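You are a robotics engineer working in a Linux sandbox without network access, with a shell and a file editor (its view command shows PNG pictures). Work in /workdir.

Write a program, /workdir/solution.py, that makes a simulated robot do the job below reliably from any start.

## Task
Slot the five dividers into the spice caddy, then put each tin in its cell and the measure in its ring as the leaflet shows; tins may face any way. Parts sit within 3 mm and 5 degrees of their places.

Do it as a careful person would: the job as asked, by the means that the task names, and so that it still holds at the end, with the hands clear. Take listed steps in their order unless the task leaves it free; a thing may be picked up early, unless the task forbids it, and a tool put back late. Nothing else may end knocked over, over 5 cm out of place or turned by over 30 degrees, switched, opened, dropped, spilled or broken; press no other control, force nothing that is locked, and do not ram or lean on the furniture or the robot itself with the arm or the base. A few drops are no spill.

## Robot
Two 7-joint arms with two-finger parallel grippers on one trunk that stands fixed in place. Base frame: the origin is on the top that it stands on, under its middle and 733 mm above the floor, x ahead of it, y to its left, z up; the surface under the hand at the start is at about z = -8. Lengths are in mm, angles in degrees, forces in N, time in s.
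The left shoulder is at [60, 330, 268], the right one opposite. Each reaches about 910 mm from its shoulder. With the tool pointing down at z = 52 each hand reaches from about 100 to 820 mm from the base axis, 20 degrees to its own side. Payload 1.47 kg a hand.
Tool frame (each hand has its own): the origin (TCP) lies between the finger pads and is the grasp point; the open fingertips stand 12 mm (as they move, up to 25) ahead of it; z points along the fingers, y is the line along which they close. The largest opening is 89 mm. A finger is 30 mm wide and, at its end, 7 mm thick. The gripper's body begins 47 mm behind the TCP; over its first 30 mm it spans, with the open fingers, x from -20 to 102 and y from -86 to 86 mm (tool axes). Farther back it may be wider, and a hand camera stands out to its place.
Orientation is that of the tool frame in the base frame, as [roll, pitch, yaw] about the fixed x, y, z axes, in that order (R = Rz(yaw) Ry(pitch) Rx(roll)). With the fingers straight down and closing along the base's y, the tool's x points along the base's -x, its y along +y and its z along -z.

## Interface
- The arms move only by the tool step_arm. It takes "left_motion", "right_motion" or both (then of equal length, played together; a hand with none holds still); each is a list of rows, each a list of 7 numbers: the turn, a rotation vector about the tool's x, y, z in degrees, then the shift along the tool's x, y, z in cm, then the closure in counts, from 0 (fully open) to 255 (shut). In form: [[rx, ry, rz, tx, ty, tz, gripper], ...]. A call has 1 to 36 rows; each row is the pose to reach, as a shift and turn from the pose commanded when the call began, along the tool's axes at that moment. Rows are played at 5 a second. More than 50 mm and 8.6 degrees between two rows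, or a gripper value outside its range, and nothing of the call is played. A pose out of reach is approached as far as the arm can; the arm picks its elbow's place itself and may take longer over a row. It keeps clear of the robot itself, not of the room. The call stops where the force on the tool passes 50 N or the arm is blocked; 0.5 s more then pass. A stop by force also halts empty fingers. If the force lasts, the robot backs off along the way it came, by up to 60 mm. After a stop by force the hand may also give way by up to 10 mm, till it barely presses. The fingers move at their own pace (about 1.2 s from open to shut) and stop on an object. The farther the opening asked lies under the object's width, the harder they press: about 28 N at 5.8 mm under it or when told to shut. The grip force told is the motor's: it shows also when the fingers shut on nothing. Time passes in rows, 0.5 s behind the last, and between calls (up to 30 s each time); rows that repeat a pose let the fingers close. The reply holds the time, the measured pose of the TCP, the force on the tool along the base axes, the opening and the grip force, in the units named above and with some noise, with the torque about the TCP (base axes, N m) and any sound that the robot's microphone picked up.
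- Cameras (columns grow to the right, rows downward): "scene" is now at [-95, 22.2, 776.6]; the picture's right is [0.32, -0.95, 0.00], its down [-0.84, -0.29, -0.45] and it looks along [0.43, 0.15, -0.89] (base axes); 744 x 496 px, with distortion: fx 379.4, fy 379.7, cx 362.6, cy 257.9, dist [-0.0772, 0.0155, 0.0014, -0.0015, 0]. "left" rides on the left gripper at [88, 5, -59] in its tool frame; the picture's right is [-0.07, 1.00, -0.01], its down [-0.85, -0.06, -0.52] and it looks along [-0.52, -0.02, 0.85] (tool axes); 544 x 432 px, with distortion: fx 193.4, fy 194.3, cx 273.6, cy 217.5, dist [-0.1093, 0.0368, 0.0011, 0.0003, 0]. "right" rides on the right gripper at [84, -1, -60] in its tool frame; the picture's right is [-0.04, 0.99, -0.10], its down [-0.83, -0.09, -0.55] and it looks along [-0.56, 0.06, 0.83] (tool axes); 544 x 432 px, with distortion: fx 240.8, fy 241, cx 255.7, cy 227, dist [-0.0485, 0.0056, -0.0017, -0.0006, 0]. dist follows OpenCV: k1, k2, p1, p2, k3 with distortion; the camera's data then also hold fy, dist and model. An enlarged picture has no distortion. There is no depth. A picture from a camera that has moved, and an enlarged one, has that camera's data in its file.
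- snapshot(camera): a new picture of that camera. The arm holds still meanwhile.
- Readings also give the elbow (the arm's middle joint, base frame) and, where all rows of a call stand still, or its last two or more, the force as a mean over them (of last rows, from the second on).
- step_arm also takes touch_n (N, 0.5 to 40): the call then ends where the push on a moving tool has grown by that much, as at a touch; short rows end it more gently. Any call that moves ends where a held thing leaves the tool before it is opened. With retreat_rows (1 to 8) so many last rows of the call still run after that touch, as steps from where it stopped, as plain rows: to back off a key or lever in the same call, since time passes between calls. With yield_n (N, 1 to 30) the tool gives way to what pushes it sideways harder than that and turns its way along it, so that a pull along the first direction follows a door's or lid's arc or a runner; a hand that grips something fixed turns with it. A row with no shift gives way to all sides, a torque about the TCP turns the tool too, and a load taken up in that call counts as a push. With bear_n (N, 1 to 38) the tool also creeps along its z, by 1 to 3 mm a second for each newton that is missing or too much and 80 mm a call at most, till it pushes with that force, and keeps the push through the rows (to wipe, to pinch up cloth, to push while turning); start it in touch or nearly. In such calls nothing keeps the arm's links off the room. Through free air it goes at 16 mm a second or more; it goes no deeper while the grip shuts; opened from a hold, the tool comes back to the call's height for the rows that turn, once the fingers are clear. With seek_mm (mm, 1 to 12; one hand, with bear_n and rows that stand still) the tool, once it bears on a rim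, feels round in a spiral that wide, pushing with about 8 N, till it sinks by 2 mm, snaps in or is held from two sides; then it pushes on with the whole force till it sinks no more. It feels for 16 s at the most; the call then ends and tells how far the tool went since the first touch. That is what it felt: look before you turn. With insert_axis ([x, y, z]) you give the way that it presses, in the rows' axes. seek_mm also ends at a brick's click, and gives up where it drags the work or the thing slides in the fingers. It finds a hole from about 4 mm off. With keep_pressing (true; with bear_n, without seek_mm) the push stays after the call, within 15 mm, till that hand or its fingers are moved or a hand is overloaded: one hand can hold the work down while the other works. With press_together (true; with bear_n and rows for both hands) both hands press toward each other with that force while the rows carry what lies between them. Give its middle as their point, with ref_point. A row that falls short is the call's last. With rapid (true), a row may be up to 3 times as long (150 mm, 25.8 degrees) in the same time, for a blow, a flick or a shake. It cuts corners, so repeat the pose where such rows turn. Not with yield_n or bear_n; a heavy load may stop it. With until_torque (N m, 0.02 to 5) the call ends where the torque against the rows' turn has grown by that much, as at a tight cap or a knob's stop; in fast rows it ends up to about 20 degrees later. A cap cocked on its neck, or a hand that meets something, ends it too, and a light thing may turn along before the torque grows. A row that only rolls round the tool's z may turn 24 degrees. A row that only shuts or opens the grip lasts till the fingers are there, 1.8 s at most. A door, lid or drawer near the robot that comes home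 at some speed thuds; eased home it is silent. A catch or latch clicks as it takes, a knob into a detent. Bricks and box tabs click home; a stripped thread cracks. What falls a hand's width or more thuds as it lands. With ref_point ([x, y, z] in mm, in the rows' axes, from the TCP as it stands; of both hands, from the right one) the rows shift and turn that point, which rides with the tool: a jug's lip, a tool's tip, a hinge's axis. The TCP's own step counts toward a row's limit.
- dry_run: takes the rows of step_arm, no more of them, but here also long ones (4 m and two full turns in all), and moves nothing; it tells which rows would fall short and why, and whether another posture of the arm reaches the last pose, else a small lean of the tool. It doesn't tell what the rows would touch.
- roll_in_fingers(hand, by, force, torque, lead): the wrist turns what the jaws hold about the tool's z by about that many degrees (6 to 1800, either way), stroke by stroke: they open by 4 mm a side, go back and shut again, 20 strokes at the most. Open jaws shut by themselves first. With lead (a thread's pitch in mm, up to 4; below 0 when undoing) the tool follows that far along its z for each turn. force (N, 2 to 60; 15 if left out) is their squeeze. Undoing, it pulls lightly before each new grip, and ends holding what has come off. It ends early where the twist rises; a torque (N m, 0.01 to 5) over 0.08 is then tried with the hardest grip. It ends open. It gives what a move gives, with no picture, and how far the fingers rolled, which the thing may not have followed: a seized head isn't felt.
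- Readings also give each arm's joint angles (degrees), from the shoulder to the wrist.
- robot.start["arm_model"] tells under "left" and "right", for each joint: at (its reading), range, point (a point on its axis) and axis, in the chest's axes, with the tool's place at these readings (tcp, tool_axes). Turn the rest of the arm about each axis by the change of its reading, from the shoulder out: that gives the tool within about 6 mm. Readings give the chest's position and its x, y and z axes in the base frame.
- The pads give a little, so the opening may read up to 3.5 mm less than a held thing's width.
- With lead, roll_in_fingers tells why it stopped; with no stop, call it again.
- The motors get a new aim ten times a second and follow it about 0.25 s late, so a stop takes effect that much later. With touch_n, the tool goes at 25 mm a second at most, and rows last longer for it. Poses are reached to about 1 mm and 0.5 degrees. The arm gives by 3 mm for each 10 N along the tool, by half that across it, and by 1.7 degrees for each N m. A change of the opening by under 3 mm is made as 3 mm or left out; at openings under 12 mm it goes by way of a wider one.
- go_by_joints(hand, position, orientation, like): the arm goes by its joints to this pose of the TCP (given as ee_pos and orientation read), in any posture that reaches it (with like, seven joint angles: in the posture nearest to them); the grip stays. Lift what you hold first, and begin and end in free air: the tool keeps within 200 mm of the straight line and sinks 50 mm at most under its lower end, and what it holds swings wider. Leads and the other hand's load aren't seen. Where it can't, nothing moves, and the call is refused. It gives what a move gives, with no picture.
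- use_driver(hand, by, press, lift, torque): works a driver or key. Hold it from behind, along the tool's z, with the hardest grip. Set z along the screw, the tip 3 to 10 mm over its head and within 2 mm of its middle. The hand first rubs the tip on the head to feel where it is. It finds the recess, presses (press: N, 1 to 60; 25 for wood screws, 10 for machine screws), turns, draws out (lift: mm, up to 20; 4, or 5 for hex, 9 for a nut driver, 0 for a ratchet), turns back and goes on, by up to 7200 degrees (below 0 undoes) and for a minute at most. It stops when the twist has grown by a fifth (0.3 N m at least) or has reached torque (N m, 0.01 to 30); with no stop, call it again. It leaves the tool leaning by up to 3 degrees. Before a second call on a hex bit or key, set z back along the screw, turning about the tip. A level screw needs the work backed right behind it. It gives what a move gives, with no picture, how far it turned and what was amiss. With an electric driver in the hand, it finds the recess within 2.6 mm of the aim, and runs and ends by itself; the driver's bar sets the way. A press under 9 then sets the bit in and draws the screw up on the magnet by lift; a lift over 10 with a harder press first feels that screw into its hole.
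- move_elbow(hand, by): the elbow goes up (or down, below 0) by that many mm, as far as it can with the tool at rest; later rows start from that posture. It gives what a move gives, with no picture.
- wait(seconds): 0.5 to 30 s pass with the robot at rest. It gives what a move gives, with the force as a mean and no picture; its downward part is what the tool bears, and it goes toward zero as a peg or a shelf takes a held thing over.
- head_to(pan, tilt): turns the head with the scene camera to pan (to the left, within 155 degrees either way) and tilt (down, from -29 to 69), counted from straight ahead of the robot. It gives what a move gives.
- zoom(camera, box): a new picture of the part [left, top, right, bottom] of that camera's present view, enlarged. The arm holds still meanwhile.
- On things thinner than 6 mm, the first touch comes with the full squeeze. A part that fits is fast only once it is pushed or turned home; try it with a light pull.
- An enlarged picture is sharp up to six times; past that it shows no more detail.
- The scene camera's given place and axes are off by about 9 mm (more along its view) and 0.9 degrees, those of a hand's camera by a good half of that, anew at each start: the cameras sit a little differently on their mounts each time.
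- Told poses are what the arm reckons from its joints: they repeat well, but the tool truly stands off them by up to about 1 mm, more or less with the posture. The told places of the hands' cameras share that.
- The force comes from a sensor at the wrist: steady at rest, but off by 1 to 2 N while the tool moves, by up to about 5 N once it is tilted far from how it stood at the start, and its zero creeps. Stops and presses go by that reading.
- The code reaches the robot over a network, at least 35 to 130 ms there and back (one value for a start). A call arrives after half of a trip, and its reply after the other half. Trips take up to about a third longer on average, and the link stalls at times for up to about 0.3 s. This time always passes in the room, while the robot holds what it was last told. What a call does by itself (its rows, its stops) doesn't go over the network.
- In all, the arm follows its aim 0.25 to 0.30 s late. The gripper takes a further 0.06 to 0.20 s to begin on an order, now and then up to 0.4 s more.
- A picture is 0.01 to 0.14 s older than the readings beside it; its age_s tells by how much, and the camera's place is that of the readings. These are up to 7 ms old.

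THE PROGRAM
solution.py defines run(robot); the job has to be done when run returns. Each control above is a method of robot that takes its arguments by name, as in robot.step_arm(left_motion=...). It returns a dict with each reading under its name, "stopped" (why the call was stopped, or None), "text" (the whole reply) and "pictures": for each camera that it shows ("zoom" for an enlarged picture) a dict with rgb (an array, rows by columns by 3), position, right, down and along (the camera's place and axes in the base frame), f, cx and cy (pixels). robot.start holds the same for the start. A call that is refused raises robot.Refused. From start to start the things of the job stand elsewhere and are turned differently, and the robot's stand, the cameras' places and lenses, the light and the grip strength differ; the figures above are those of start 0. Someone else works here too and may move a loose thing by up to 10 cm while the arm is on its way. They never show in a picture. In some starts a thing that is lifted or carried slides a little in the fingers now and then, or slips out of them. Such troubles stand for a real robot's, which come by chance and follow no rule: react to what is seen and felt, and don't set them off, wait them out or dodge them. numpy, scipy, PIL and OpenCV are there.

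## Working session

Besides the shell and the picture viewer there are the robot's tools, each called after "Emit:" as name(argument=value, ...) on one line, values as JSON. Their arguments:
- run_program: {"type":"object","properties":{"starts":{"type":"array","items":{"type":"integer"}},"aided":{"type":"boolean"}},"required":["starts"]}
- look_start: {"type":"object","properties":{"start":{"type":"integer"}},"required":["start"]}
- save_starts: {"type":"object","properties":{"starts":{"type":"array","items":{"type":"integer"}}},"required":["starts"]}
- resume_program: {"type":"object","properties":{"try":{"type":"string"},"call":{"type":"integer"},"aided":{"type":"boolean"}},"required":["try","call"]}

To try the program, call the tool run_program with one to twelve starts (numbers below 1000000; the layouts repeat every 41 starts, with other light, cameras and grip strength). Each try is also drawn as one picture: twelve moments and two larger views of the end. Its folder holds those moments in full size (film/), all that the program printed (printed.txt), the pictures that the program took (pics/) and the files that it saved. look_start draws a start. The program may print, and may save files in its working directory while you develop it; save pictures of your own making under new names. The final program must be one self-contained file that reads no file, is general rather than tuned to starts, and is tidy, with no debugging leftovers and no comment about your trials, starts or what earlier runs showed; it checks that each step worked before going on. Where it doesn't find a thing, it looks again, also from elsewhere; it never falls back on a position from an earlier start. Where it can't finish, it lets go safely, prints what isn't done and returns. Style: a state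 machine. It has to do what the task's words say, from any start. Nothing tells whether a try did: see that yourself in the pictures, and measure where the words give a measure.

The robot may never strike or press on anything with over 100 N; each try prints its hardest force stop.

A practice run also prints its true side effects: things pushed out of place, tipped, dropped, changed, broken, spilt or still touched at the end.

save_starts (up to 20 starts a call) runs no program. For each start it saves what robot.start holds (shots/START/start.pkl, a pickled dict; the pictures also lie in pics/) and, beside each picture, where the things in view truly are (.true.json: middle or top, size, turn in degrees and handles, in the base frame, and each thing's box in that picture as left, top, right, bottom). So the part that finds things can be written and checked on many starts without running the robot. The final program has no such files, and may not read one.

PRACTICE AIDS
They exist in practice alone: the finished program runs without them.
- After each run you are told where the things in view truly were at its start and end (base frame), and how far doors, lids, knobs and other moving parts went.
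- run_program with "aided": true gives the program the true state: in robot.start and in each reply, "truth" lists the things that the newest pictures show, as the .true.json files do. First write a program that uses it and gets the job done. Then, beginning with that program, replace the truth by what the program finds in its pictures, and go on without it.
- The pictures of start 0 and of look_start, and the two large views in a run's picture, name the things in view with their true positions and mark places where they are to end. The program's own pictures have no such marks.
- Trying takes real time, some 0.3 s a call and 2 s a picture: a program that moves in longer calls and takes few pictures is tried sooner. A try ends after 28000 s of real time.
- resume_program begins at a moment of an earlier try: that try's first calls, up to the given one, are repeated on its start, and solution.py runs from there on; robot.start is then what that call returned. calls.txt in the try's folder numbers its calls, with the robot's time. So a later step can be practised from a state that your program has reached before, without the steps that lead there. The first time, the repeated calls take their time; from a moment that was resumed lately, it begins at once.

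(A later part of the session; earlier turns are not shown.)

```bash
cd /workdir && cat src/30_arm.py
```

```text
# ---------------------------------------------------------------- arms

WIDEST = 88.8
TWIST_LIMIT = 128.0
TOUCH, PUSH = 3.0, 8.0
SLIDE = 9.0


def tip_lead(opening):
    """How far the fingertips stand ahead of the TCP."""
    return np.sqrt(55.0 ** 2 - (opening / 2 - 9.5) ** 2) - 30.0


def hand_boxes(opening):
    """The hand as boxes (low corner, high corner) in the tool frame; the camera comes last."""
    tip, inner = tip_lead(opening), opening / 2
    finger = [((-15, inner, tip - 38), (15, inner + 7, tip)),
              ((-13, inner, tip - 40), (13, inner + 13, tip - 13)),
              ((-14, inner, tip - 52), (14, inner + 24, tip - 39)),
              ((-12, min(inner + 4, 28), -85), (12, 48 + 0.86 * inner, tip - 52))]
    mirrored = [((a[0], -b[1], a[2]), (b[0], -a[1], b[2])) for a, b in finger]
    body = [((-24, -50, -70), (24, 50, -44)), ((-50, -52, -150), (34, 52, -66)),
            ((-45, -45, -260), (45, 45, -150)), ((30, -22, -115), (106, 22, -50))]
    return np.array(finger + mirrored + body, float)


def loaded_boxes(opening, load):
    if load is None:
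        return hand_boxes(opening)
    points = load.surface()
    pieces = np.array_split(points[np.argsort(points[:, 0])], 3)
    return np.r_[hand_boxes(opening), [(piece.min(0), piece.max(0)) for piece in pieces]]


def box_corners(box, margin=0.0):
    return np.array(list(itertools.product(*zip(box[0] - margin, box[1] + margin))))


def clearance(poses, boxes, points):
    """For each pose, the least distance between the points and boxes that ride with the tool."""
    middle, half = boxes.mean(1), (boxes[:, 1] - boxes[:, 0]) / 2
    low, high = boxes[:, 0].min(0) - 40, boxes[:, 1].max(0) + 40
    least = np.full(len(poses), 40.0)
    for i, (pose, axes) in enumerate(zip(poses, axes_of(poses))):
        local = (points - pose[:3]) @ axes
        local = local[np.all((local > low) & (local < high), 1)]
        if len(local):
            out = np.abs(local[:, None] - middle) - half
            least[i] = min(40.0, np.min(norm(np.maximum(out, 0)) + np.minimum(out.max(-1), 0)))
    return least


def lowest(poses, boxes):
    corners = np.concatenate([box_corners(box) for box in boxes])
    return np.asarray(poses)[..., 2] + (axes_of(poses)[..., 2, :] @ corners.T).min(-1)


def subdivide(start, path, shift, turn):
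    """The poses along a path, no farther apart than the given shift and turn."""
    poses = []
    for goal in path:
        change = goal - start
        count = int(max(1, np.ceil(norm(change[:3]) / shift), np.ceil(np.abs(change[3:]).sum() / turn)))
        poses += [start + change * k / count for k in range(1, count + 1)]
        start = goal
    return np.array(poses)


class Kinematics:
    """Postures of one arm with its elbow up."""

    def __init__(self, start, side):
        model = start["arm_model"][side]
        chest, turn = np.array(start["chest position"]), np.array(start["chest axes"])
        self.at = np.array(model["at"])
        self.points = np.array(model["point"]) @ turn + chest
        self.axes = unit(np.array(model["axis"]) @ turn)
        self.tcp = np.array(model["tcp"]) @ turn + chest
        self.tool = Rotation.from_matrix((np.array(model["tool_axes"]) @ turn).T).as_matrix()
        self.limits = np.array(model["range"]).T + [[6], [-6]]
        self.limits[0, [1, 3]] = -48, 32
        self.shoulder = self.points[0]

    def forward(self, joints):
        """Joint places, joint axes, TCPs and tool axes for many sets of joint angles."""
        turn, shift = np.tile(np.eye(3), (len(joints), 1, 1)), np.zeros((len(joints), 3))
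        places, axes = [], []
        for point, axis, angles in zip(self.points, self.axes, np.radians(joints - self.at).T):
            places.append(turn @ point + shift)
            axes.append(turn @ axis)
            turn = turn @ Rotation.from_rotvec(angles[:, None] * axis).as_matrix()
            shift = places[-1] - turn @ point
        return np.stack(places, 1), np.stack(axes, 1), turn @ self.tcp + shift, turn @ self.tool

    def poses(self, joints):
        return pose_from(*self.forward(joints)[2:])

    def solve(self, poses):
        """Joint angles for many poses, and which of the poses they reach."""
        poses = np.asarray(poses)
        goal, sense = axes_of(poses), np.sign(self.axes[0, 2])
        outward = bearing(poses[:, :3] - self.shoulder)
        twist = wrap(poses[:, 3] - outward)
        joints = np.zeros((len(poses), 7)) + [0, 15, 0, 110, 0, 55, 0]
        joints[:, 0], joints[:, 6] = sense * outward, -sense * twist
        freedom = np.array([1, 1, 0.05, 1, 1, 1, 1])
        for _ in range(30):
            places, axes, tcp, tool = self.forward(joints)
            miss = np.c_[poses[:, :3] - tcp, 200 * Rotation.from_matrix(goal @ tool.transpose(0, 2, 1)).as_rotvec()]
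            if np.abs(miss).max() < 0.05:
                break
            rates = np.concatenate([np.cross(axes, tcp[:, None] - places), 200 * axes], 2) * freedom[:, None]
            damping = (10 + 40 * norm(miss))[:, None, None] * np.eye(7)
            step = np.linalg.solve(rates @ rates.transpose(0, 2, 1) + damping, rates @ miss[..., None])
            step = np.degrees(step[..., 0]) * freedom
            joints = np.clip(joints + step / np.maximum(1, np.abs(step).max(1) / 15)[:, None], *self.limits)
        return joints, (norm(miss) < 1.0) & (np.abs(joints[:, 6]) < 165)

    def balls(self, joints):
        """Middles and radii of balls that enclose the arm from its elbow to its wrist."""
        places, axes, _, _ = self.forward(joints)
        elbow, wrist = places[:, 3], places[:, 5]
        back = axes[:, 4] * np.sign(np.sum(axes[:, 4] * (elbow - wrist), 1))[:, None]
        middles = [elbow, places[:, 6]] + [wrist + back * k for k in (0, 60, 120, 180, 240, 300)]
        return np.stack(middles, 1), np.array([90.0, 50, 70, 70, 60, 55, 55, 60])


class Arm:
    """One arm with its gripper and camera. It keeps track of the pose last commanded."""
    zero = np.zeros((2, 3))

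    def __init__(self, robot, side):
        self.robot, self.side = robot, side
        self.kinematics = Kinematics(robot.start, side)
        self.read(robot.start)
        self.aim = self.pose.copy()
        self.closure = 0.0
        self.mount, self.tint = np.zeros(6), np.ones(3)
        self.lens = View(robot.start["pictures"][side])
        self.lens_place = (self.lens.place - self.pose[:3]) @ axes_of(self.pose)
        self.lens_axes = axes_of(self.pose).T @ self.lens.axes
        self.load = None
        self.mask_hand(self.lens)

    def read(self, reply):
        def reading(name):
            return np.array(reply[f"{self.side}_{name}"], float)

        axes = Rotation.from_euler("xyz", reading("orientation"), degrees=True).as_matrix()
        self.pose = self.unwound(pose_from(reading("ee_pos"), axes))
        self.force, self.moment = reading("wrist_force") - self.zero[0], reading("moment") - self.zero[1]
        self.opening, self.joints = float(reading("grip_width")), reading("joint angles")
        self.stopped = reply.get("stopped")

    def outward(self, point):
        return bearing(np.asarray(point)[..., :3] - self.kinematics.shoulder)

    def twist(self, pose):
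        return wrap(np.asarray(pose)[..., 3] - self.outward(pose))

    def unwound(self, pose):
        """The same pose, with its yaw counted so that the wrist never turns through its stop."""
        pose = np.array(pose, float)
        pose[..., 3] = self.outward(pose) + self.twist(pose)
        return pose

    def rows(self, poses):
        start = axes_of(self.aim)
        turns = Rotation.from_matrix(start.T @ axes_of(poses)).as_rotvec(degrees=True)
        return np.c_[turns, (poses[:, :3] - self.aim[:3]) @ start / 10, np.full(len(poses), self.closure)].tolist()

    def follow(self, path, pace=40.0, **options):
        """Moves along the path at pace mm a row. Returns whether it came to its end unstopped."""
        poses = subdivide(self.aim, self.unwound(path), pace, 7.5)
        poses = np.r_[poses, poses[-1:]]
        for part in np.array_split(poses, (len(poses) + 21) // 22):
            self.read(self.robot.step_arm(**{f"{self.side}_motion": self.rows(part)}, **options))
            if self.stopped:
                log("  stopped", self.side, self.stopped[:150], self.pose, self.force)  #dbg
                line = subdivide(self.aim, np.r_[[self.aim], part], 0.1, 0.1)
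                self.aim = line[np.argmin(norm(line - self.pose))]
                break
            self.aim = part[-1]
        if norm(self.pose - self.aim) > 8:
            log("  FELL SHORT", self.side, self.aim, self.pose, self.joints)  #dbg
            self.aim = self.pose.copy()
            return False
        return not self.stopped

    def move(self, *path, pace=40.0):
        if not self.follow(path, pace):
            raise Trouble(f"the {self.side} arm did not get where it was sent")

    def feel_down(self, height, doubt):
        """Lowers the TCP gently to about that height. Returns where it touched, or None."""
        for z, pace in ((height + doubt, 3.0), (height - doubt, 1.5)):
            if z < self.aim[2] and not self.follow([at_height(self.aim, z)], pace, touch_n=TOUCH):
                return self.pose[2]
        return None

    def tare(self):
        """Takes the present force and moment as those of a hand that touches nothing."""
        self.zero = Arm.zero
        self.rest()
        self.zero = self.force, self.moment
        self.force, self.moment = Arm.zero

    def caught(self):
        """Whether something holds the load up."""
        return bool(self.stopped) or self.force[2] > 1.5 or norm(self.moment[:2]) > 0.22

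    def jiggle(self, goal, radius):
        """Goes to a pose close by, in two level loops."""
        start = self.aim
        loops = [shifted(start + share * (self.unwound(goal) - start), radius * heading(720 * share))
                 for share in np.arange(0, 1, 1 / 12)]
        self.follow(loops + [goal], 1.5 + radius / 3, touch_n=PUSH)

    def give_way(self):
        """Yields to what pushes the load sideways or twists it."""
        if norm(self.force[:2]) > 1.5 or abs(self.moment[2]) > 0.15:
            self.move(self.aim + np.r_[0.4 * np.clip(self.force[:2], -4, 4), 0, np.clip(2 * self.moment[2], -1, 1), 0, 0])

    def work_down(self, height, doubt):
        """Lowers the load till it stands firm. Returns whether the TCP is then at about that height.

        Where it catches higher up than the doubt allows, it is jiggled.
        """
        radius = 0.0
        for _ in range(24):
            log("   work", radius, not self.stopped, self.pose[2] - height, (self.force @ axes_of(self.pose)).round(1), self.moment @ axes_of(self.pose))  #dbg
            above, step = self.pose[2] - height, 3 if radius else 8
            if (self.stopped or self.force[2] > PUSH) and above < (SLIDE if radius else doubt):
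                return True
            radius = radius + 1.8 if self.caught() and above > doubt else 0.0
            if above < -SLIDE or radius > 6:
                break
            self.give_way()
            if radius:
                self.jiggle(shifted(self.aim, (-1 if self.force[2] > 1.5 else -2.5) * UP), radius)
            else:
                self.follow([shifted(self.aim, -step * UP)], 1.5, touch_n=PUSH)
        return False

    def swing(self, pose, joints):
        """Goes to the pose by the joints."""
        angles = Rotation.from_matrix(axes_of(pose)).as_euler("xyz", degrees=True)
        self.read(self.robot.go_by_joints(hand=self.side, position=pose[:3].tolist(),
                                          orientation=angles.tolist(), like=joints.tolist()))
        self.aim = self.unwound(pose)
        if self.stopped or norm(self.pose - self.aim) > 5:
            log("  swing stopped", self.stopped, self.pose, self.aim)  #dbg
            self.aim = self.pose.copy()
            raise Trouble(f"the {self.side} arm was stopped on its way")
        if np.abs(self.joints - joints).max() > 10: log("  POSTURE", self.joints, joints)  #dbg

    def boxes(self):
        return loaded_boxes(self.opening, self.load)

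    def carried(self):
        """The load, which is kept in the tool's frame, as it hangs in the room."""
        axes = axes_of(self.pose)
        return self.load.put(self.pose[:3] + axes @ self.load.place, axes @ self.load.axes)

    def note_load(self, part):
        axes = axes_of(self.pose)
        self.load = part.put((part.place - self.pose[:3]) @ axes, axes.T @ part.axes)

    def has(self, part):
        """Whether the shut fingers stand as far apart as the part is wide."""
        width = part.WIDTH * part.scale
        return max(width - 4.5, 1.0) < self.opening < width + 2

    def grip(self, opening):
        closure = float(np.clip((WIDEST - opening) / WIDEST * 255, 0, 255))
        if closure != self.closure:
            self.closure = closure
            self.read(self.robot.step_arm(**{f"{self.side}_motion": self.rows(np.array([self.aim] * 2))}))

    def let_go(self):
        """Opens the fingers round the load, once they no longer press it down."""
        if self.force[2] > TOUCH:
            self.move(shifted(self.aim, 0.25 * min(self.force[2], 12) * UP))
        self.grip(self.load.opening)
        self.load = None

    def rest(self):
        self.read(self.robot.wait(seconds=0.5))

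    def camera_at(self, pose):
        """The view, without a new picture, that the hand's camera has at a pose."""
        view = copy.copy(self.lens)
        view.told_place = pose[:3] + axes_of(pose) @ self.lens_place
        view.told_axes = axes_of(pose) @ self.lens_axes
        view.remount(self.mount)
        return view

    def would_see(self, point):
        """Whether a point in the tool's frame lies inside the camera's picture."""
        pixel = self.camera_at(self.pose).project(self.pose[:3] + axes_of(self.pose) @ point)
        return np.all((pixel > 4) & (pixel < np.array(self.lens.rgb.shape[1::-1]) - 4))

    def camera_pose(self, place, yaw, tilt):
        """The pose that puts the hand's camera at a place."""
        pose = make_pose(place, yaw, tilt)
        return shifted(pose, -axes_of(pose) @ self.lens_place)

    def look(self, points=None):
        """A picture, enlarged round the points where they fill only a part of it."""
        picture = None
        if points is not None:
            size = np.array(self.lens.rgb.shape[1::-1], float)
            pixels = np.clip(self.camera_at(self.pose).project(np.reshape(points, (-1, 3))), 0, size)
            low, high = pixels.min(0), pixels.max(0)
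            share = max(np.max((high - low) / size), 1 / 6)
            if share < 0.85:
                low = np.clip((low + high - share * size) / 2, 0, size * (1 - share))
                box = np.floor(np.r_[low, low + share * size]).tolist()
                picture = self.robot.zoom(camera=self.side, box=box)["pictures"]["zoom"]
        if picture is None:
            picture = self.robot.snapshot(camera=self.side)["pictures"][self.side]
        view = View(picture, self.mount, self.tint)
        self.mask_hand(view)
        return view

    def mask_hand(self, view):
        margin = 2.0 if self.mount.any() else 6.0
        for box in hand_boxes(self.opening)[:-2]:
            view.hide(self.pose[:3] + np.maximum(box_corners(box, margin), [-99, -99, -85]) @ axes_of(self.pose).T)
```

```bash
cd /workdir && cat src/50_room.py src/60_planning.py src/70_looking.py
```

```text
# ---------------------------------------------------------------- moving about the room

CARRY_HEIGHT = 85.0
SURVEY_HEIGHT = 380.0


def column(foot, radius, height):
    return (at_height(foot, 0) + radius * spokes(36) + np.arange(0, height, 12)[:, None, None] * UP).reshape(-1, 3)


class Room:
    """What stands where, and how an arm gets about in it. One arm works while the other is parked."""

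    def __init__(self, robot):
        self.arms = [Arm(robot, side) for side in ("left", "right")]
        self.working = None
        self.caddy = self.leaflet = None
        self.parts, self.seats, self.spots = [], [], []
        feet = [at_height(arm.kinematics.shoulder, 0) for arm in self.arms]
        self.stand = [column(foot, 64, 340) for foot in feet]
        if "head pan, tilt" in robot.start:
            self.stand += [column([-20, 0, 0], 60, 30), column([-20, 0, 0], 40, 600)]

    @property
    def table(self):
        return self.caddy.place[2] - Caddy.HEIGHT * self.caddy.scale

    def tall_things(self):
        """Points on the robot's stand, on the leaflet, and on a fence along the back of the work top."""
        if self.leaflet is None:
            return np.concatenate(self.stand)
        fence = self.leaflet.world(box_surface((-900, 160, 110), (900, 180, 190), 20))
        return np.concatenate(self.stand + [self.leaflet.surface(), fence])

    def seated(self):
        return [seat.part(self.caddy) for seat in self.seats if seat.filled]

    def low_things(self, near, but):
        parts = [part for part in self.parts + self.seated() if part is not but and apart(part.place, near) < 300]
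        return np.concatenate([thing.surface() for thing in [self.caddy] + parts])

    def loose(self, kind):
        return [part for part in self.parts if isinstance(part, kind)]

    def empty_seats(self, kind=Part):
        return [seat for seat in self.seats if not seat.filled and issubclass(seat.kind, kind)]

    def lacks(self, kind):
        return len(self.loose(kind)) < len(self.empty_seats(kind))

    def parts_for(self, seat):
        parts, seats = self.loose(seat.kind), self.empty_seats(seat.kind)
        if seat.colour is None or not parts:
            return parts
        pairs = match_colours([part.colour for part in parts], [other.colour for other in seats])
        return [parts[i] for i, j in pairs if seats[j] is seat]

    def in_the_way(self, placed):
        """The loose parts that take up some of a placed part's room."""
        tree = cKDTree(placed.surface())
        return [part for part in self.parts if tree.query(part.surface())[0].min() < 4]

    def leeway(self, arm, joints, boxes):
        """For each posture, how far the arm stays from the tall things."""
        points = self.tall_things()
        middles, radii = arm.kinematics.balls(joints)
        gaps = cKDTree(points).query(middles)[0]
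        if self.caddy:
            gaps = np.minimum(gaps, middles[..., 2] - self.table - 50)
        return np.minimum(clearance(arm.kinematics.poses(joints), boxes, points), (gaps - radii).min(1))

    def headroom(self, poses, boxes):
        """How far each pose stays above the height at which things are carried."""
        floor = self.table + CARRY_HEIGHT if self.leaflet else SURVEY_HEIGHT - 80
        return lowest(poses, boxes) - floor

    def routes(self, arm, goal):
        start, goal = arm.aim, arm.unwound(goal)
        yield [goal]
        top = max(start[2], goal[2])
        sideways = heading(bearing(goal - start) + 90)
        for rise in (15, 50, 110, 190, 280):
            up, over = at_height(start, top + rise), at_height(goal, top + rise)
            middles = [shifted((up + over) / 2, bow * sideways) for bow in (0, 70, -70, 160, -160, 280, -280)]
            yield from ([middle, goal] for middle in middles + [up, over])
            yield [up, over, goal]
            for middle in middles:
                yield from ([up, middle, goal], [middle, over, goal], [up, middle, over, goal])

    def travel(self, arm, goal):
        """Takes the arm to a pose above the work, by the first route that is clear."""
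        if self.working not in (None, arm):
            self.park(self.working)
        self.working = arm
        if norm(arm.unwound(goal) - arm.aim) < 0.5:
            return
        boxes, refusals = arm.boxes(), 0
        ends = np.r_[[arm.joints], arm.kinematics.solve([goal])[0]]
        gap = min(self.leeway(arm, ends, boxes).min() - 2, 18)
        dip = min(self.headroom(arm.kinematics.poses(ends), boxes).min(), 0) - 6
        for route in self.routes(arm, goal):
            postures, reached = arm.kinematics.solve(route)
            swept = subdivide(arm.joints, postures, 2, 10)
            if (reached.all() and self.headroom(arm.kinematics.poses(swept), boxes).min() > dip
                    and self.leeway(arm, swept, boxes).min() > gap):
                if len(route) > 1: log("  route", np.array(route))  #dbg
                try:
                    for pose, joints in zip(route, postures):
                        arm.swing(pose, joints)
                    return
                except arm.robot.Refused:
                    refusals += 1
                    if refusals > 4:
                        break
        raise Trouble(f"the {arm.side} arm has no clear way to where it is needed")

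    def parking_pose(self, arm):
        shoulder = arm.kinematics.shoulder
        yaw = np.sign(shoulder[1]) * 45
        return make_pose(at_height(shoulder + 380 * heading(yaw), SURVEY_HEIGHT), yaw, 10)

    def park(self, arm):
        self.working = arm
        self.travel(arm, self.parking_pose(arm))
        self.working = None

    def usable(self, arm, poses, boxes, gap=22.0):
        """Which of the poses the arm can take with that much leeway."""
        joints, good = arm.kinematics.solve(poses)
        good &= np.abs(joints[:, 6]) < TWIST_LIMIT
        if good.any():
            good[good] = self.leeway(arm, joints[good], boxes) > gap
        return good

    def travel_to_any(self, arm, poses, gap=22.0):
        """Goes to the first of the poses that is clear above the work. Returns whether there was one."""
        poses, boxes = np.asarray(poses), arm.boxes()
        poses = poses[self.usable(arm, poses, boxes, gap) & (self.headroom(poses, boxes) > 0)]
        if len(poses):
            self.travel(arm, poses[0])
        return len(poses) > 0

    def watch(self, arm, place, points):
        """A picture of the points from about that place, or None if the camera can't be got there."""
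        inward = -heading(arm.outward(place))
        poses, costs = [], []
        for back, rise, twist, tilt in itertools.product((0, 90, -90), (0, 90), range(-120, 121, 30), (5, 25, 45)):
            pose = arm.camera_pose(place + back * inward + rise * UP, arm.outward(place) + twist, tilt)
            hidden = 1 - arm.camera_at(pose).sample(points)[1].mean()
            turn = np.abs(arm.unwound(pose) - arm.aim)[3:].sum()
            poses.append(pose)
            costs.append(hidden + (abs(back) + rise) / 300 + (turn + abs(twist)) / 1000)
        if not self.travel_to_any(arm, np.array(poses)[np.argsort(costs)]):
            return None
        return self.look(arm, points)

    def overlook(self, arm, point, yaw, height):
        """Takes the arm's camera over a point of the caddy, with about that yaw."""
        inner = np.array([Caddy.HALF_X - 35, Caddy.HALF_Y - 35, 0])
        place = self.caddy.world(np.clip(self.caddy.local(point), -inner, inner)) + height * UP
        inward = -heading(arm.outward(place))
        ways = sorted(itertools.product((0, 40, -40, 90, -90, 150), (0, 50, 110), (0, 30, -30, 70, -70), (0, -15, 15)),
                      key=lambda way: np.abs(way).sum())
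        poses = [arm.camera_pose(place + back * inward + rise * UP, yaw + turn, 20 + tilt) for back, rise, turn, tilt in ways]
        if not (self.travel_to_any(arm, poses[:10]) or self.travel_to_any(arm, poses[10:])):
            raise Trouble(f"the {arm.side} hand can't get a view of the caddy")

    def look(self, arm, points=None):
        """A picture in which whatever the robot's stand covers is masked."""
        arm.rest()
        view = arm.look(points)
        for post in self.stand[:2]:
            for rings in np.array_split(post, 7):
                if np.min((rings - view.place) @ view.axes[:, 2]) > 20:
                    view.hide(rings - (rings - rings.mean(0)) * [0.25, 0.25, -0.4])
        return view

    def nearest_arm(self, point):
        return min(self.arms, key=lambda arm: apart(arm.kinematics.shoulder, point))


# ---------------------------------------------------------------- planning

Transfer = namedtuple("Transfer", "cost arm part hold pick goal place")


def hover(room, poses, boxes, least=20.0):
    """The poses drawn up, square to the closing line, till the boxes are at carrying height."""
    closing = axes_of(poses)[..., 1]
    way = UP - closing * closing[..., 2:]
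    raised = np.array(poses)
    raised[..., :3] += way / way[..., 2:] * np.maximum(3 - room.headroom(poses, boxes), least)[..., None]
    return raised


def best_grip(room, arm, part, hold, obstacles):
    """The cost and the pose of the best way for the arm to have that hold on the part where it is."""
    poses = arm.unwound(part.tool_poses(hold, part.SPINS))
    hand, loaded = hand_boxes(part.opening), loaded_boxes(part.opening, hold)
    poses = poses[(np.abs(poses[:, 5]) < 16) & (axes_of(poses)[:, 2, 2] < -0.2)
                  & (lowest(poses, hand) > room.table + 6)]
    if len(poses):
        poses = poses[room.usable(arm, poses, hand, 6)]
    if len(poses):
        poses = poses[room.usable(arm, hover(room, poses, loaded), loaded, 6)]
    if not len(poses):
        return np.inf, None
    gaps = clearance(poses, hand, obstacles)
    leeway = room.leeway(arm, arm.kinematics.solve(poses)[0], hand)
    costs = 20 * np.exp(-gaps / 2) + 20 * np.exp(-leeway / 10) + (arm.twist(poses) / 110) ** 2 + np.abs(poses[:, 5]) / 8
    costs[gaps < -1] = np.inf
    return costs.min(), poses[np.argmin(costs)] if gaps.max() >= -1 else None


def plan_transfer(room, part, goal, arms):
    """The best way for one of the arms to take the part to a seat or spot in one grip, or None."""
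    best, least, placed = None, np.inf, goal.part(room.caddy)
    at_part, at_goal = (room.low_things(end.place, part) for end in (part, placed))
    ways = [(cost + (arm is not room.working), arm, hold) for arm in arms for cost, hold in part.holds(arm)]
    for cost, arm, hold in sorted(ways, key=lambda way: way[0]):
        if cost + 1 >= least:
            break
        pick_cost, pick = best_grip(room, arm, part, hold, at_part)
        if cost + pick_cost < least:
            place_cost, place = best_grip(room, arm, placed, hold, at_goal)
            if cost + pick_cost + place_cost < least:
                least = cost + pick_cost + place_cost
                best = Transfer(least, arm, part, hold, pick, goal, place)
    return best


def plan_stopover(room, part, seat=None):
    """A transfer to a free place; if a seat is given, to one from which the part can go on to it."""
    for goal in room.spots + [other for other in room.seats if not other.filled]:
        placed = goal.part(room.caddy)
        if goal.kind is type(part) and not room.in_the_way(placed):
            transfer = plan_transfer(room, part, goal, room.arms)
            if transfer and (seat is None or plan_transfer(room, placed, seat, room.arms)):
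                return transfer
    return None


def plan_for(room, seat):
    """The next transfer toward filling the seat, or None."""
    parts, intruders = room.parts_for(seat), room.in_the_way(seat.part(room.caddy))
    for intruder in intruders:
        if intruder not in parts:
            return plan_stopover(room, intruder)
    for plan in (lambda part: plan_transfer(room, part, seat, room.arms), lambda part: plan_stopover(room, part, seat)):
        transfers = list(filter(None, map(plan, intruders or parts)))
        if transfers:
            return min(transfers, key=lambda transfer: transfer.cost)
    return None


# ---------------------------------------------------------------- keeping track of things

MOUNT_SPREAD = 5, 5, 5, 0.6, 0.6, 0.6
WOOD = np.array([200.0, 165.0, 100.0])
SCAN_REACH = 350.0
KINDS = LongDivider, ShortDivider, Tin, Measure


def plausible(room, part):
    """Whether a part can rest where it seems to, and is not a picture or a piece of the caddy."""
    points, caddy = part.surface(), room.caddy
    x, y, _ = room.leaflet.local(part.middle)
    if abs(x) < Leaflet.HALF and y > 0 or not -7 < points[:, 2].min() - room.table < 45:
        return False
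    if apart(room.nearest_arm(part.middle).kinematics.shoulder, part.middle) < 75:
        return False
    if isinstance(part, Divider):
        return not caddy.covers(part.middle, 3) or caddy.covers(part.middle, -14)
    if apart(part.place, caddy.world(Caddy.RING)) < 20 and part.place[2] < caddy.place[2] + 3:
        return False
    return not 30 < part.lean < 60 or caddy.covers(part.middle, 20)


def feel_floor(room, arm):
    """The height of the empty caddy's floor as the shut fingers feel it, or None if it is out of their reach."""
    floor, boxes = room.caddy.world(-Caddy.DEPTH * UP), hand_boxes(0)
    outward = arm.outward(floor)
    poses = np.array([make_pose(floor - back * heading(outward), outward + twist, tilt)
                      for tilt, twist, back in itertools.product((0, 12, -12, 24), (0, 60, -60), (0, 50, -50))])
    poses[:, 2] += floor[2] - lowest(poses, boxes)
    poses = poses[room.usable(arm, poses, boxes) & (clearance(poses, boxes, room.caddy.surface()) > 10)]
    arm.grip(0)
    if not len(poses) or not room.travel_to_any(arm, hover(room, poses, boxes)):
        return None
    above = arm.aim
    lead = above[2] - lowest(above, boxes)
    touched = arm.feel_down(floor[2] + lead, 6)
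    log("floor", arm.pose, touched and touched - lead - floor[2], arm.force)  #dbg
    arm.move(above)
    return None if touched is None or touched > floor[2] + lead + 6 else touched - lead


def scan(room, middle, turn):
    """Looks at the work top round a point from three sides, and notes the parts that are there."""
    arm, ground = room.nearest_arm(middle), at_height(middle, room.table)
    points = Patch(ground + 40 * UP, 260, 40).points
    arm.grip(WIDEST)
    views = [room.watch(arm, ground + 380 * UP + 130 * heading(arm.outward(middle) + turn + side), points)
             for side in (-120, 0, 120)]
    if any(views):
        take_stock(room, list(filter(None, views)), ground)


def take_stock(room, views, ground):
    """Replaces what is known of the parts round a point, as far as the pictures show them whole."""
    def in_sight(part):
        points = (part.core()[:, None] + 20 * spokes(8)).reshape(-1, 3)
        counts = np.sum([view.sample(points)[1] for view in views], 0)
        return np.abs(points - ground).max() < SCAN_REACH and counts.all() and counts.mean() > min(1.5, len(views) - 0.5)

    room.parts = [part for part in room.parts if not in_sight(part)]
    for kind, guess in ((Tin, standing_guesses), (Measure, standing_guesses), (Divider, divider_guesses),
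                        (Tin, lying_guesses), (Measure, lying_guesses)):
        if room.lacks(kind):
            found = confirmed(guess(kind, views, ground, SCAN_REACH + 20, room.caddy.scale), views,
                              room.parts + room.seated(), lambda part: plausible(room, part))
            room.parts += filter(in_sight, found)
    for tin in room.loose(Tin):
        if tin.colour is None:
            colours = [colour for colour in map(tin.lid_colour, views) if colour is not None]
            if colours:
                tin.colour = np.median(colours, 0)
            else:
                room.parts.remove(tin)
    log("scanned", ground, len(views), [len(room.loose(kind)) for kind in KINDS])  #dbg


def fit_caddy(room, view, hiding):
    """Fits the caddy to a picture in which some things hide parts of it. Returns whether it was in its place."""
    view = view.without(hiding + [part for part in room.seated() if isinstance(part, Cylinder)])
    caddy, share = room.caddy.fitted([view], [8, 8, 1, 0, 0, 3], (8, 4, 2, 1.5))
    log("   caddy", room.caddy.local(caddy.place), wrap(caddy.yaw - room.caddy.yaw), share, caddy.sides_borne_out(view))  #dbg
    if share > 0.55 and min(caddy.sides_borne_out(view)) >= 8:
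        room.caddy = caddy
    return room.caddy is caddy


def relocate_caddy(room, arm):
    """Looks for the caddy from high above, as it may have been moved."""
    for turn in (0, 60, -60):
        former = room.caddy
        room.overlook(arm, former.place, arm.outward(former.place) + turn, 330)
        hiding = [arm.carried()] if arm.load else []
        view = room.look(arm, former.corners(110))
        if fit_caddy(room, view, hiding):
            return
        caddy = find_caddy([view.without(hiding)], former.place, 320, former.scale)
        room.caddy = caddy.put(caddy.place, turn_by(UP * (former.yaw + wrap(caddy.yaw - former.yaw, 180))))
        log("   caddy sought", room.caddy.place, room.caddy.yaw)  #dbg
        if fit_caddy(room, view, hiding):
            return
        room.caddy = former
    raise Trouble("the caddy is not to be found")
```

```bash
cd /workdir && cat src/80_job.py
```

```text
# ---------------------------------------------------------------- the state machine

PATIENCE = 4


class Job:
    """Each state is a method that does one step, checks it and returns the next state."""

    def __init__(self, robot):
        self.robot, self.room = robot, Room(robot)
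        self.seat = self.transfer = None
        self.setbacks = 0

    def run(self):
        state = self.stand_ready
        while state:
            state = _enter(self, state)  #dbg
            try:
                state = state()
            except (Trouble, self.robot.Refused) as trouble:
                log("TROUBLE", trouble)  #dbg
                state = self.after_setback(trouble)
        left = [seat.name for seat in self.room.empty_seats()] if self.room.seats else ["everything"]
        print("Not done: " + ", ".join(left) if left else "The caddy is complete.")

    def after_setback(self, trouble):
        self.setbacks += 1
        if self.setbacks <= PATIENCE:
            return self.recover if self.room.seats else self.find_work
        print(f"Giving up: {trouble}.")
        if self.setbacks > PATIENCE + 2 or self.room.working is None:
            return None
        return self.put_back if self.room.working.load else self.finish

    def stand_ready(self):
        for arm in self.room.arms:
            arm.move(at_height(arm.aim, SURVEY_HEIGHT))
            pose = self.room.parking_pose(arm)
            arm.swing(pose, arm.kinematics.solve([pose])[0][0])
        return self.find_work

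    def find_work(self):
        room, views = self.room, []
        for places in (((510, 330), (570, 60), (360, -30)), ((700, 250), (450, -150), (400, 650))):
            for arm in room.arms:
                arm.grip(WIDEST)
                for x, y in places:
                    place = np.array([x, y * np.sign(arm.kinematics.shoulder[1]), SURVEY_HEIGHT + 70])
                    if room.travel_to_any(arm, [arm.camera_pose(place, arm.outward(place) / 2, 22)]):
                        views.append(room.look(arm))
            middle = np.array([480.0, 0, 0])
            caddy = find_caddy(views, at_height(middle, find_table(views, middle) + 24), (450, 600))
            caddy, share = caddy.fitted(views, [20, 20, 20, 0, 0, 5, 4], (16, 10, 6))
            log("caddy", caddy.place, caddy.yaw, caddy.scale, share)  #dbg
            leaflet = find_leaflet(views, caddy, caddy.place[2] - Caddy.HEIGHT)
            if share > 0.2 and leaflet:
                room.caddy = caddy
                room.leaflet, _ = leaflet.fitted(list(filter(leaflet.faces, views)), [20, 20, 5, 0, 0, 5], (16, 10, 6))
                return self.calibrate
        raise Trouble("the caddy or its leaflet is not to be seen")

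    def calibrate(self):
        """Measures the caddy from all round and feels its floor, which also tells how each camera sits."""
        room = self.room
        for arm in room.arms[::-1]:
            caddy, views = room.caddy, []
            outward = arm.outward(caddy.place)
            arm.grip(WIDEST)
            for twist, tilt, height in ((-115, 25, 200), (-60, 0, 190), (0, 35, 330), (0, 5, 180),
                                        (60, 35, 220), (115, 5, 200)):
                yaw = outward + twist
                place = caddy.place + height * UP + 3 * (30 - tilt) * heading(yaw)
                ways = sorted(itertools.product((0, 50, 100, 170, -60, -120), (0, 40, 80, 140, 200)), key=norm)
                if room.travel_to_any(arm, [arm.camera_pose(place - back * heading(outward) + rise * UP, yaw, tilt)
                                            for back, rise in ways]):
                    views.append(room.look(arm, caddy.corners(15)))
            caddy, share = caddy.fitted(views, [20, 20, 20, 0, 0, 5, 6, *MOUNT_SPREAD], (16, 10, 5, 2.5, 1.5))
            log("rough", arm.side, len(views), caddy.place, caddy.yaw, caddy.scale * 100, share, views[0].mount)  #dbg
            if len(views) < 3 or share < 0.85:
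                raise Trouble("the caddy could not be measured")
            room.caddy = caddy = with_ring_placed(caddy, views)
            floor = feel_floor(room, arm)
            if floor is not None:
                caddy = caddy.put(at_height(caddy.place, floor + Caddy.DEPTH * caddy.scale), caddy.axes)
                room.caddy, share = caddy.fitted(views, [5, 5, 0, 0, 0, 1, 2, *MOUNT_SPREAD], (4, 2.5, 1.5))
            log("calibrated", arm.side, len(views), room.caddy.place, room.caddy.yaw, room.caddy.scale * 100, share, views[0].mount)  #dbg
            wood = Patch(caddy.world(-Caddy.DEPTH * UP), 40, 10).points
            arm.mount = views[0].mount
            arm.tint = np.median([view.sample(wood)[0] for view in views], (0, 1, 2)) / WOOD
            log("tint", arm.tint)  #dbg
        return self.read_leaflet

    def read_leaflet(self):
        room = self.room
        panel = room.leaflet.sheet((135, 50), (85, 65), 10)
        for offset, arm in itertools.product(([0, -190, 230], [-90, -260, 180]), room.arms):
            view = room.watch(arm, panel.middle + room.leaflet.axes @ offset, panel.points)
            colours = read_plan(view, room.leaflet) if view else None
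            if colours is not None:
                room.seats = list_seats(colours)
                return self.search
        raise Trouble("the leaflet can't be read")

    def search(self):
        """Looks over the work top, the likeliest places first, till no part is missing."""
        room = self.room
        sides = sorted(([-350, -30, 0], [350, -30, 0]), key=lambda side: -(room.leaflet.axes @ side)[1])
        farther = [[0, -150, 0], [400, -250, 0], [-400, -250, 0], [650, 0, 0], [-650, 0, 0]]
        places = [room.caddy.place + room.leaflet.axes @ offset for offset in sides + farther]
        if self.transfer:
            places.insert(0, self.transfer.part.middle)
        for place in places:
            scan(room, place, 40 * self.setbacks)
            if not any(map(room.lacks, KINDS)):
                break
        return self.choose

    def choose(self):
        room, seats = self.room, self.room.empty_seats()
        if not seats:
            return self.finish
        source = np.mean([part.middle for part in room.loose(seats[0].kind)] or [room.caddy.place], 0)
        shoulder = room.nearest_arm(source).kinematics.shoulder
        for seat in sorted((seat for seat in seats if seat.step == seats[0].step),
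                           key=lambda seat: -apart(seat.part(room.caddy).place, shoulder)):
            transfer = plan_for(room, seat)
            if transfer:
                self.seat, self.transfer = seat, transfer
                log("PLAN", seat.name, transfer.arm.side, transfer.cost, transfer.goal is seat, transfer.pick, transfer.place)  #dbg
                return self.approach
        raise Trouble(f"no part for {seats[0].name} is in sight and in reach")

    def approach(self):
        """Takes a close look at the part, to see that it is still there and just how it stands."""
        room, (_, arm, expected, _, pick, goal, _) = self.room, self.transfer
        arm.grip(expected.opening)
        if not room.travel_to_any(arm, [hover(room, pick, arm.boxes(), rise) for rise in (70, 20)]):
            raise Trouble(f"the hand can't get above the {expected.name}")
        view = room.look(arm, expected.surface()[:, None] + 20 * spokes(4))
        part, share = expected.located([view])
        log("   close", expected.local(part.place), part.lean, share, part.colour, part.lid_colour(view) if part.colour is not None else "")  #dbg
        if share < 0.55 or apart(part.middle, expected.middle) > 10:
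            raise Trouble(f"the {part.name} is not where it was")
        room.parts[room.parts.index(expected)] = part
        self.transfer = plan_transfer(room, part, goal, [arm])
        return self.grasp if self.transfer else self.choose

    def grasp(self):
        room, (_, arm, part, hold, pick, _, _) = self.room, self.transfer
        above = hover(room, pick, loaded_boxes(part.opening, hold))
        if np.abs(arm.unwound(above) - arm.aim)[3:].max() > 20:
            room.travel(arm, above)
        near = pick + (above - pick) * min(1, 30 / (above - pick)[2])
        arm.move(near)
        if not arm.follow([pick], 5, touch_n=TOUCH):
            raise Trouble(f"the fingers met something on their way round the {part.name}")
        arm.grip(0)
        log("   grip", arm.opening, part.WIDTH * part.scale, arm.pose - pick, arm.force)  #dbg
        if not arm.has(part):
            arm.grip(part.opening)
            raise Trouble(f"the fingers missed the {part.name}")
        arm.load = hold
        room.parts.remove(part)
        if isinstance(part, Cylinder) and part.lean < 4 and not room.caddy.covers(part.place, 45):
            room.spots.append(Spot(part))
        arm.move(near, pace=12)
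        arm.move(above)
        return self.carry

    def carry(self):
        """Takes the part over the caddy, and looks how it sits in the fingers and where the caddy stands."""
        room, (_, arm, part, _, _, _, _), place = self.room, self.transfer, self.aim_at_goal()
        if isinstance(part, Divider):
            if not room.travel_to_any(arm, [hover(room, shifted(place, ahead * heading(place[3])), arm.boxes())
                                            for ahead in (40, 20, -40, -12)], 5):
                raise Trouble(f"the {part.name} can't be taken over the caddy")
            view = room.look(arm, arm.carried().world([[part.HALF - 70, 0, 0], [part.HALF + 20, 0, 0]]))
        else:
            room.overlook(arm, place[:3], place[3], 200)
            view = room.look(arm, arm.carried().surface()[:, None] + 12 * spokes(4))
        if not arm.has(part):
            raise Trouble(f"the {part.name} has slipped out of the fingers")
        before = arm.carried()  #dbg
        carried, share = arm.carried().located_in_hand(view)
        log("   in hand", before.local(carried.place), Rotation.from_matrix(before.axes.T @ carried.axes).as_rotvec(degrees=True), share, arm.opening, arm.force)  #dbg
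        arm.note_load(carried)
        if isinstance(part, Divider):
            room.travel(arm, hover(room, shifted(place, -12 * heading(place[3])), arm.boxes()))
        if not fit_caddy(room, room.look(arm), [arm.carried()]):
            raise Trouble("the caddy is not where it was")
        self.aim_at_goal()
        return self.slot_in if isinstance(part, Divider) else self.lower

    def aim_at_goal(self):
        """Works out anew where the tool has to stand for the held part to be in its place."""
        room, (_, arm, part, _, _, goal, _) = self.room, self.transfer
        placed = goal.part(room.caddy)
        _, place = best_grip(room, arm, placed, arm.load, room.low_things(placed.place, part))
        if place is None:
            raise Trouble(f"the {part.name} can't be set down as it is held")
        self.transfer = self.transfer._replace(place=place)
        return place

    def slot_in(self):
        """Dips the divider's near end into its slot, slides it up to the wall and lets the far end in."""
        room, (_, arm, part, _, _, goal, _) = self.room, self.transfer
        seated = goal.part(room.caddy).spun_like(arm.carried())

        def pose(ahead, near, far):
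            """With the divider's lower corners that much ahead of their places, and that high over the rim."""
            pitch = (far - near) / (2 * part.HALF * part.scale)
            rise = Caddy.DEPTH * part.scale + (near + far) / 2
            change = np.array([ahead + part.HEIGHT * pitch, 0, rise, 0, np.degrees(pitch), 0, 0])
            return seated.nudged(change).tool_poses(arm.load, [0])[0]

        back = 0.5 + part.BEVEL
        arm.move(pose(-back, 14, 28))
        arm.tare()
        arm.follow([pose(-back, -6, 10)], 2, touch_n=PUSH)
        log("   dip", not arm.stopped, (arm.force @ axes_of(arm.pose)).round(1), arm.moment @ axes_of(arm.pose))  #dbg
        if arm.caught():
            arm.jiggle(pose(-back - 1.5, -6, 10), 2)
        for ahead in (0.5, 2, 3.5, 5):
            arm.follow([pose(ahead, -6, 8)], 1.5, touch_n=PUSH)
            log("   slide", ahead, not arm.stopped, (arm.force @ axes_of(arm.pose)).round(1), arm.moment @ axes_of(arm.pose))  #dbg
            if arm.force @ seated.axes[:, 0] < -0.7:
                arm.follow([pose(ahead, -6, -6)], 1, touch_n=PUSH)
                return self.set_down
        raise Trouble(f"the {part.name} did not find its slot")

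    def lower(self):
        room, (_, arm, _, _, _, _, place) = self.room, self.transfer
        room.travel(arm, hover(room, place, arm.boxes()))
        arm.move(shifted(place, (Caddy.DEPTH + 8) * UP))
        arm.tare()
        arm.follow([shifted(place, 5 * UP)], 3, touch_n=TOUCH)
        return self.set_down

    def set_down(self):
        _, arm, part, _, _, _, place = self.transfer
        if not arm.work_down(place[2], SLIDE if isinstance(part, Tin) else 2) or not arm.has(part):
            raise Trouble(f"the {part.name} did not go down into its place")
        log("   down", arm.pose - place)  #dbg
        arm.let_go()
        return self.press if isinstance(part, Divider) else self.check

    def press(self):
        """Presses the divider home with shut fingers, which also tells how high it stands."""
        room, (_, arm, part, _, _, goal, place) = self.room, self.transfer
        placed = goal.part(room.caddy)
        height = place[2] + placed.place[2] - lowest(place, hand_boxes(0))
        arm.move(at_height(arm.aim, height + 10), pace=12)
        arm.grip(0)
        touched = arm.feel_down(height, 5)
        log("   pressed", touched and touched - height, arm.force)  #dbg
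        arm.move(hover(room, arm.aim, arm.boxes()))
        arm.look()  #dbg
        if touched is None or abs(touched - height) > 3:
            raise Trouble(f"the {part.name} does not sit on the caddy's floor")
        return self.note(placed, True)

    def check(self):
        room, (_, arm, part, _, _, goal, place) = self.room, self.transfer
        arm.move(hover(room, arm.aim, arm.boxes()), pace=20)
        if goal is not self.seat:
            return self.note(goal.part(room.caddy), False)
        room.overlook(arm, place[:3], place[3], 200)
        view = room.look(arm, room.caddy.corners(25))
        if not fit_caddy(room, view, [goal.part(room.caddy)]):
            raise Trouble("the caddy is not where it was")
        placed = goal.part(room.caddy)
        seen, share = placed.located([view])
        log("   CHECK", (seen.place - placed.place) @ turn_by(UP * place[3]), seen.lean, share)  #dbg
        if share < 0.5:
            raise Trouble(f"the {part.name} is not to be seen in its place")
        return self.note(seen, apart(seen.place, placed.place) < 2.5)

    def note(self, placed, exact):
        if exact and self.transfer.goal is self.seat:
            self.seat.filled, self.setbacks = True, 0
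        else:
            self.room.parts.append(self.transfer.part.put(placed.place, placed.axes))
            self.setbacks += 1
            if self.setbacks > PATIENCE:
                raise Trouble("inexact")
        return self.choose

    def recover(self):
        """Draws the hand up and finds the caddy again."""
        room = self.room
        arm, former = room.working, room.caddy
        arm.look()  #dbg
        arm.follow([hover(room, arm.aim, arm.boxes(), 0)], 15)
        if arm.load and not arm.has(arm.load):
            arm.load = None
        relocate_caddy(room, arm)
        if arm.load:
            return self.carry if apart(former.place, room.caddy.place) > 8 else self.put_back
        return self.search

    def put_back(self):
        """Stands the part where it was taken from."""
        room, (_, arm, part, _, pick, _, _) = self.room, self.transfer
        room.travel(arm, hover(room, pick, arm.boxes()))
        arm.tare()
        arm.follow([shifted(pick, 15 * UP)], 3, touch_n=PUSH)
        if not arm.stopped:
            arm.follow([shifted(pick, -8 * UP)], 1.5, touch_n=PUSH)
        log("   put back", arm.pose - pick, arm.stopped)  #dbg
        arm.let_go()
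        room.parts.append(part)
        arm.move(hover(room, arm.aim, arm.boxes()), pace=15)
        return self.choose if self.setbacks <= PATIENCE else self.finish

    def finish(self):
        self.room.park(self.room.working)


def run(robot):
    Job(robot).run()
```

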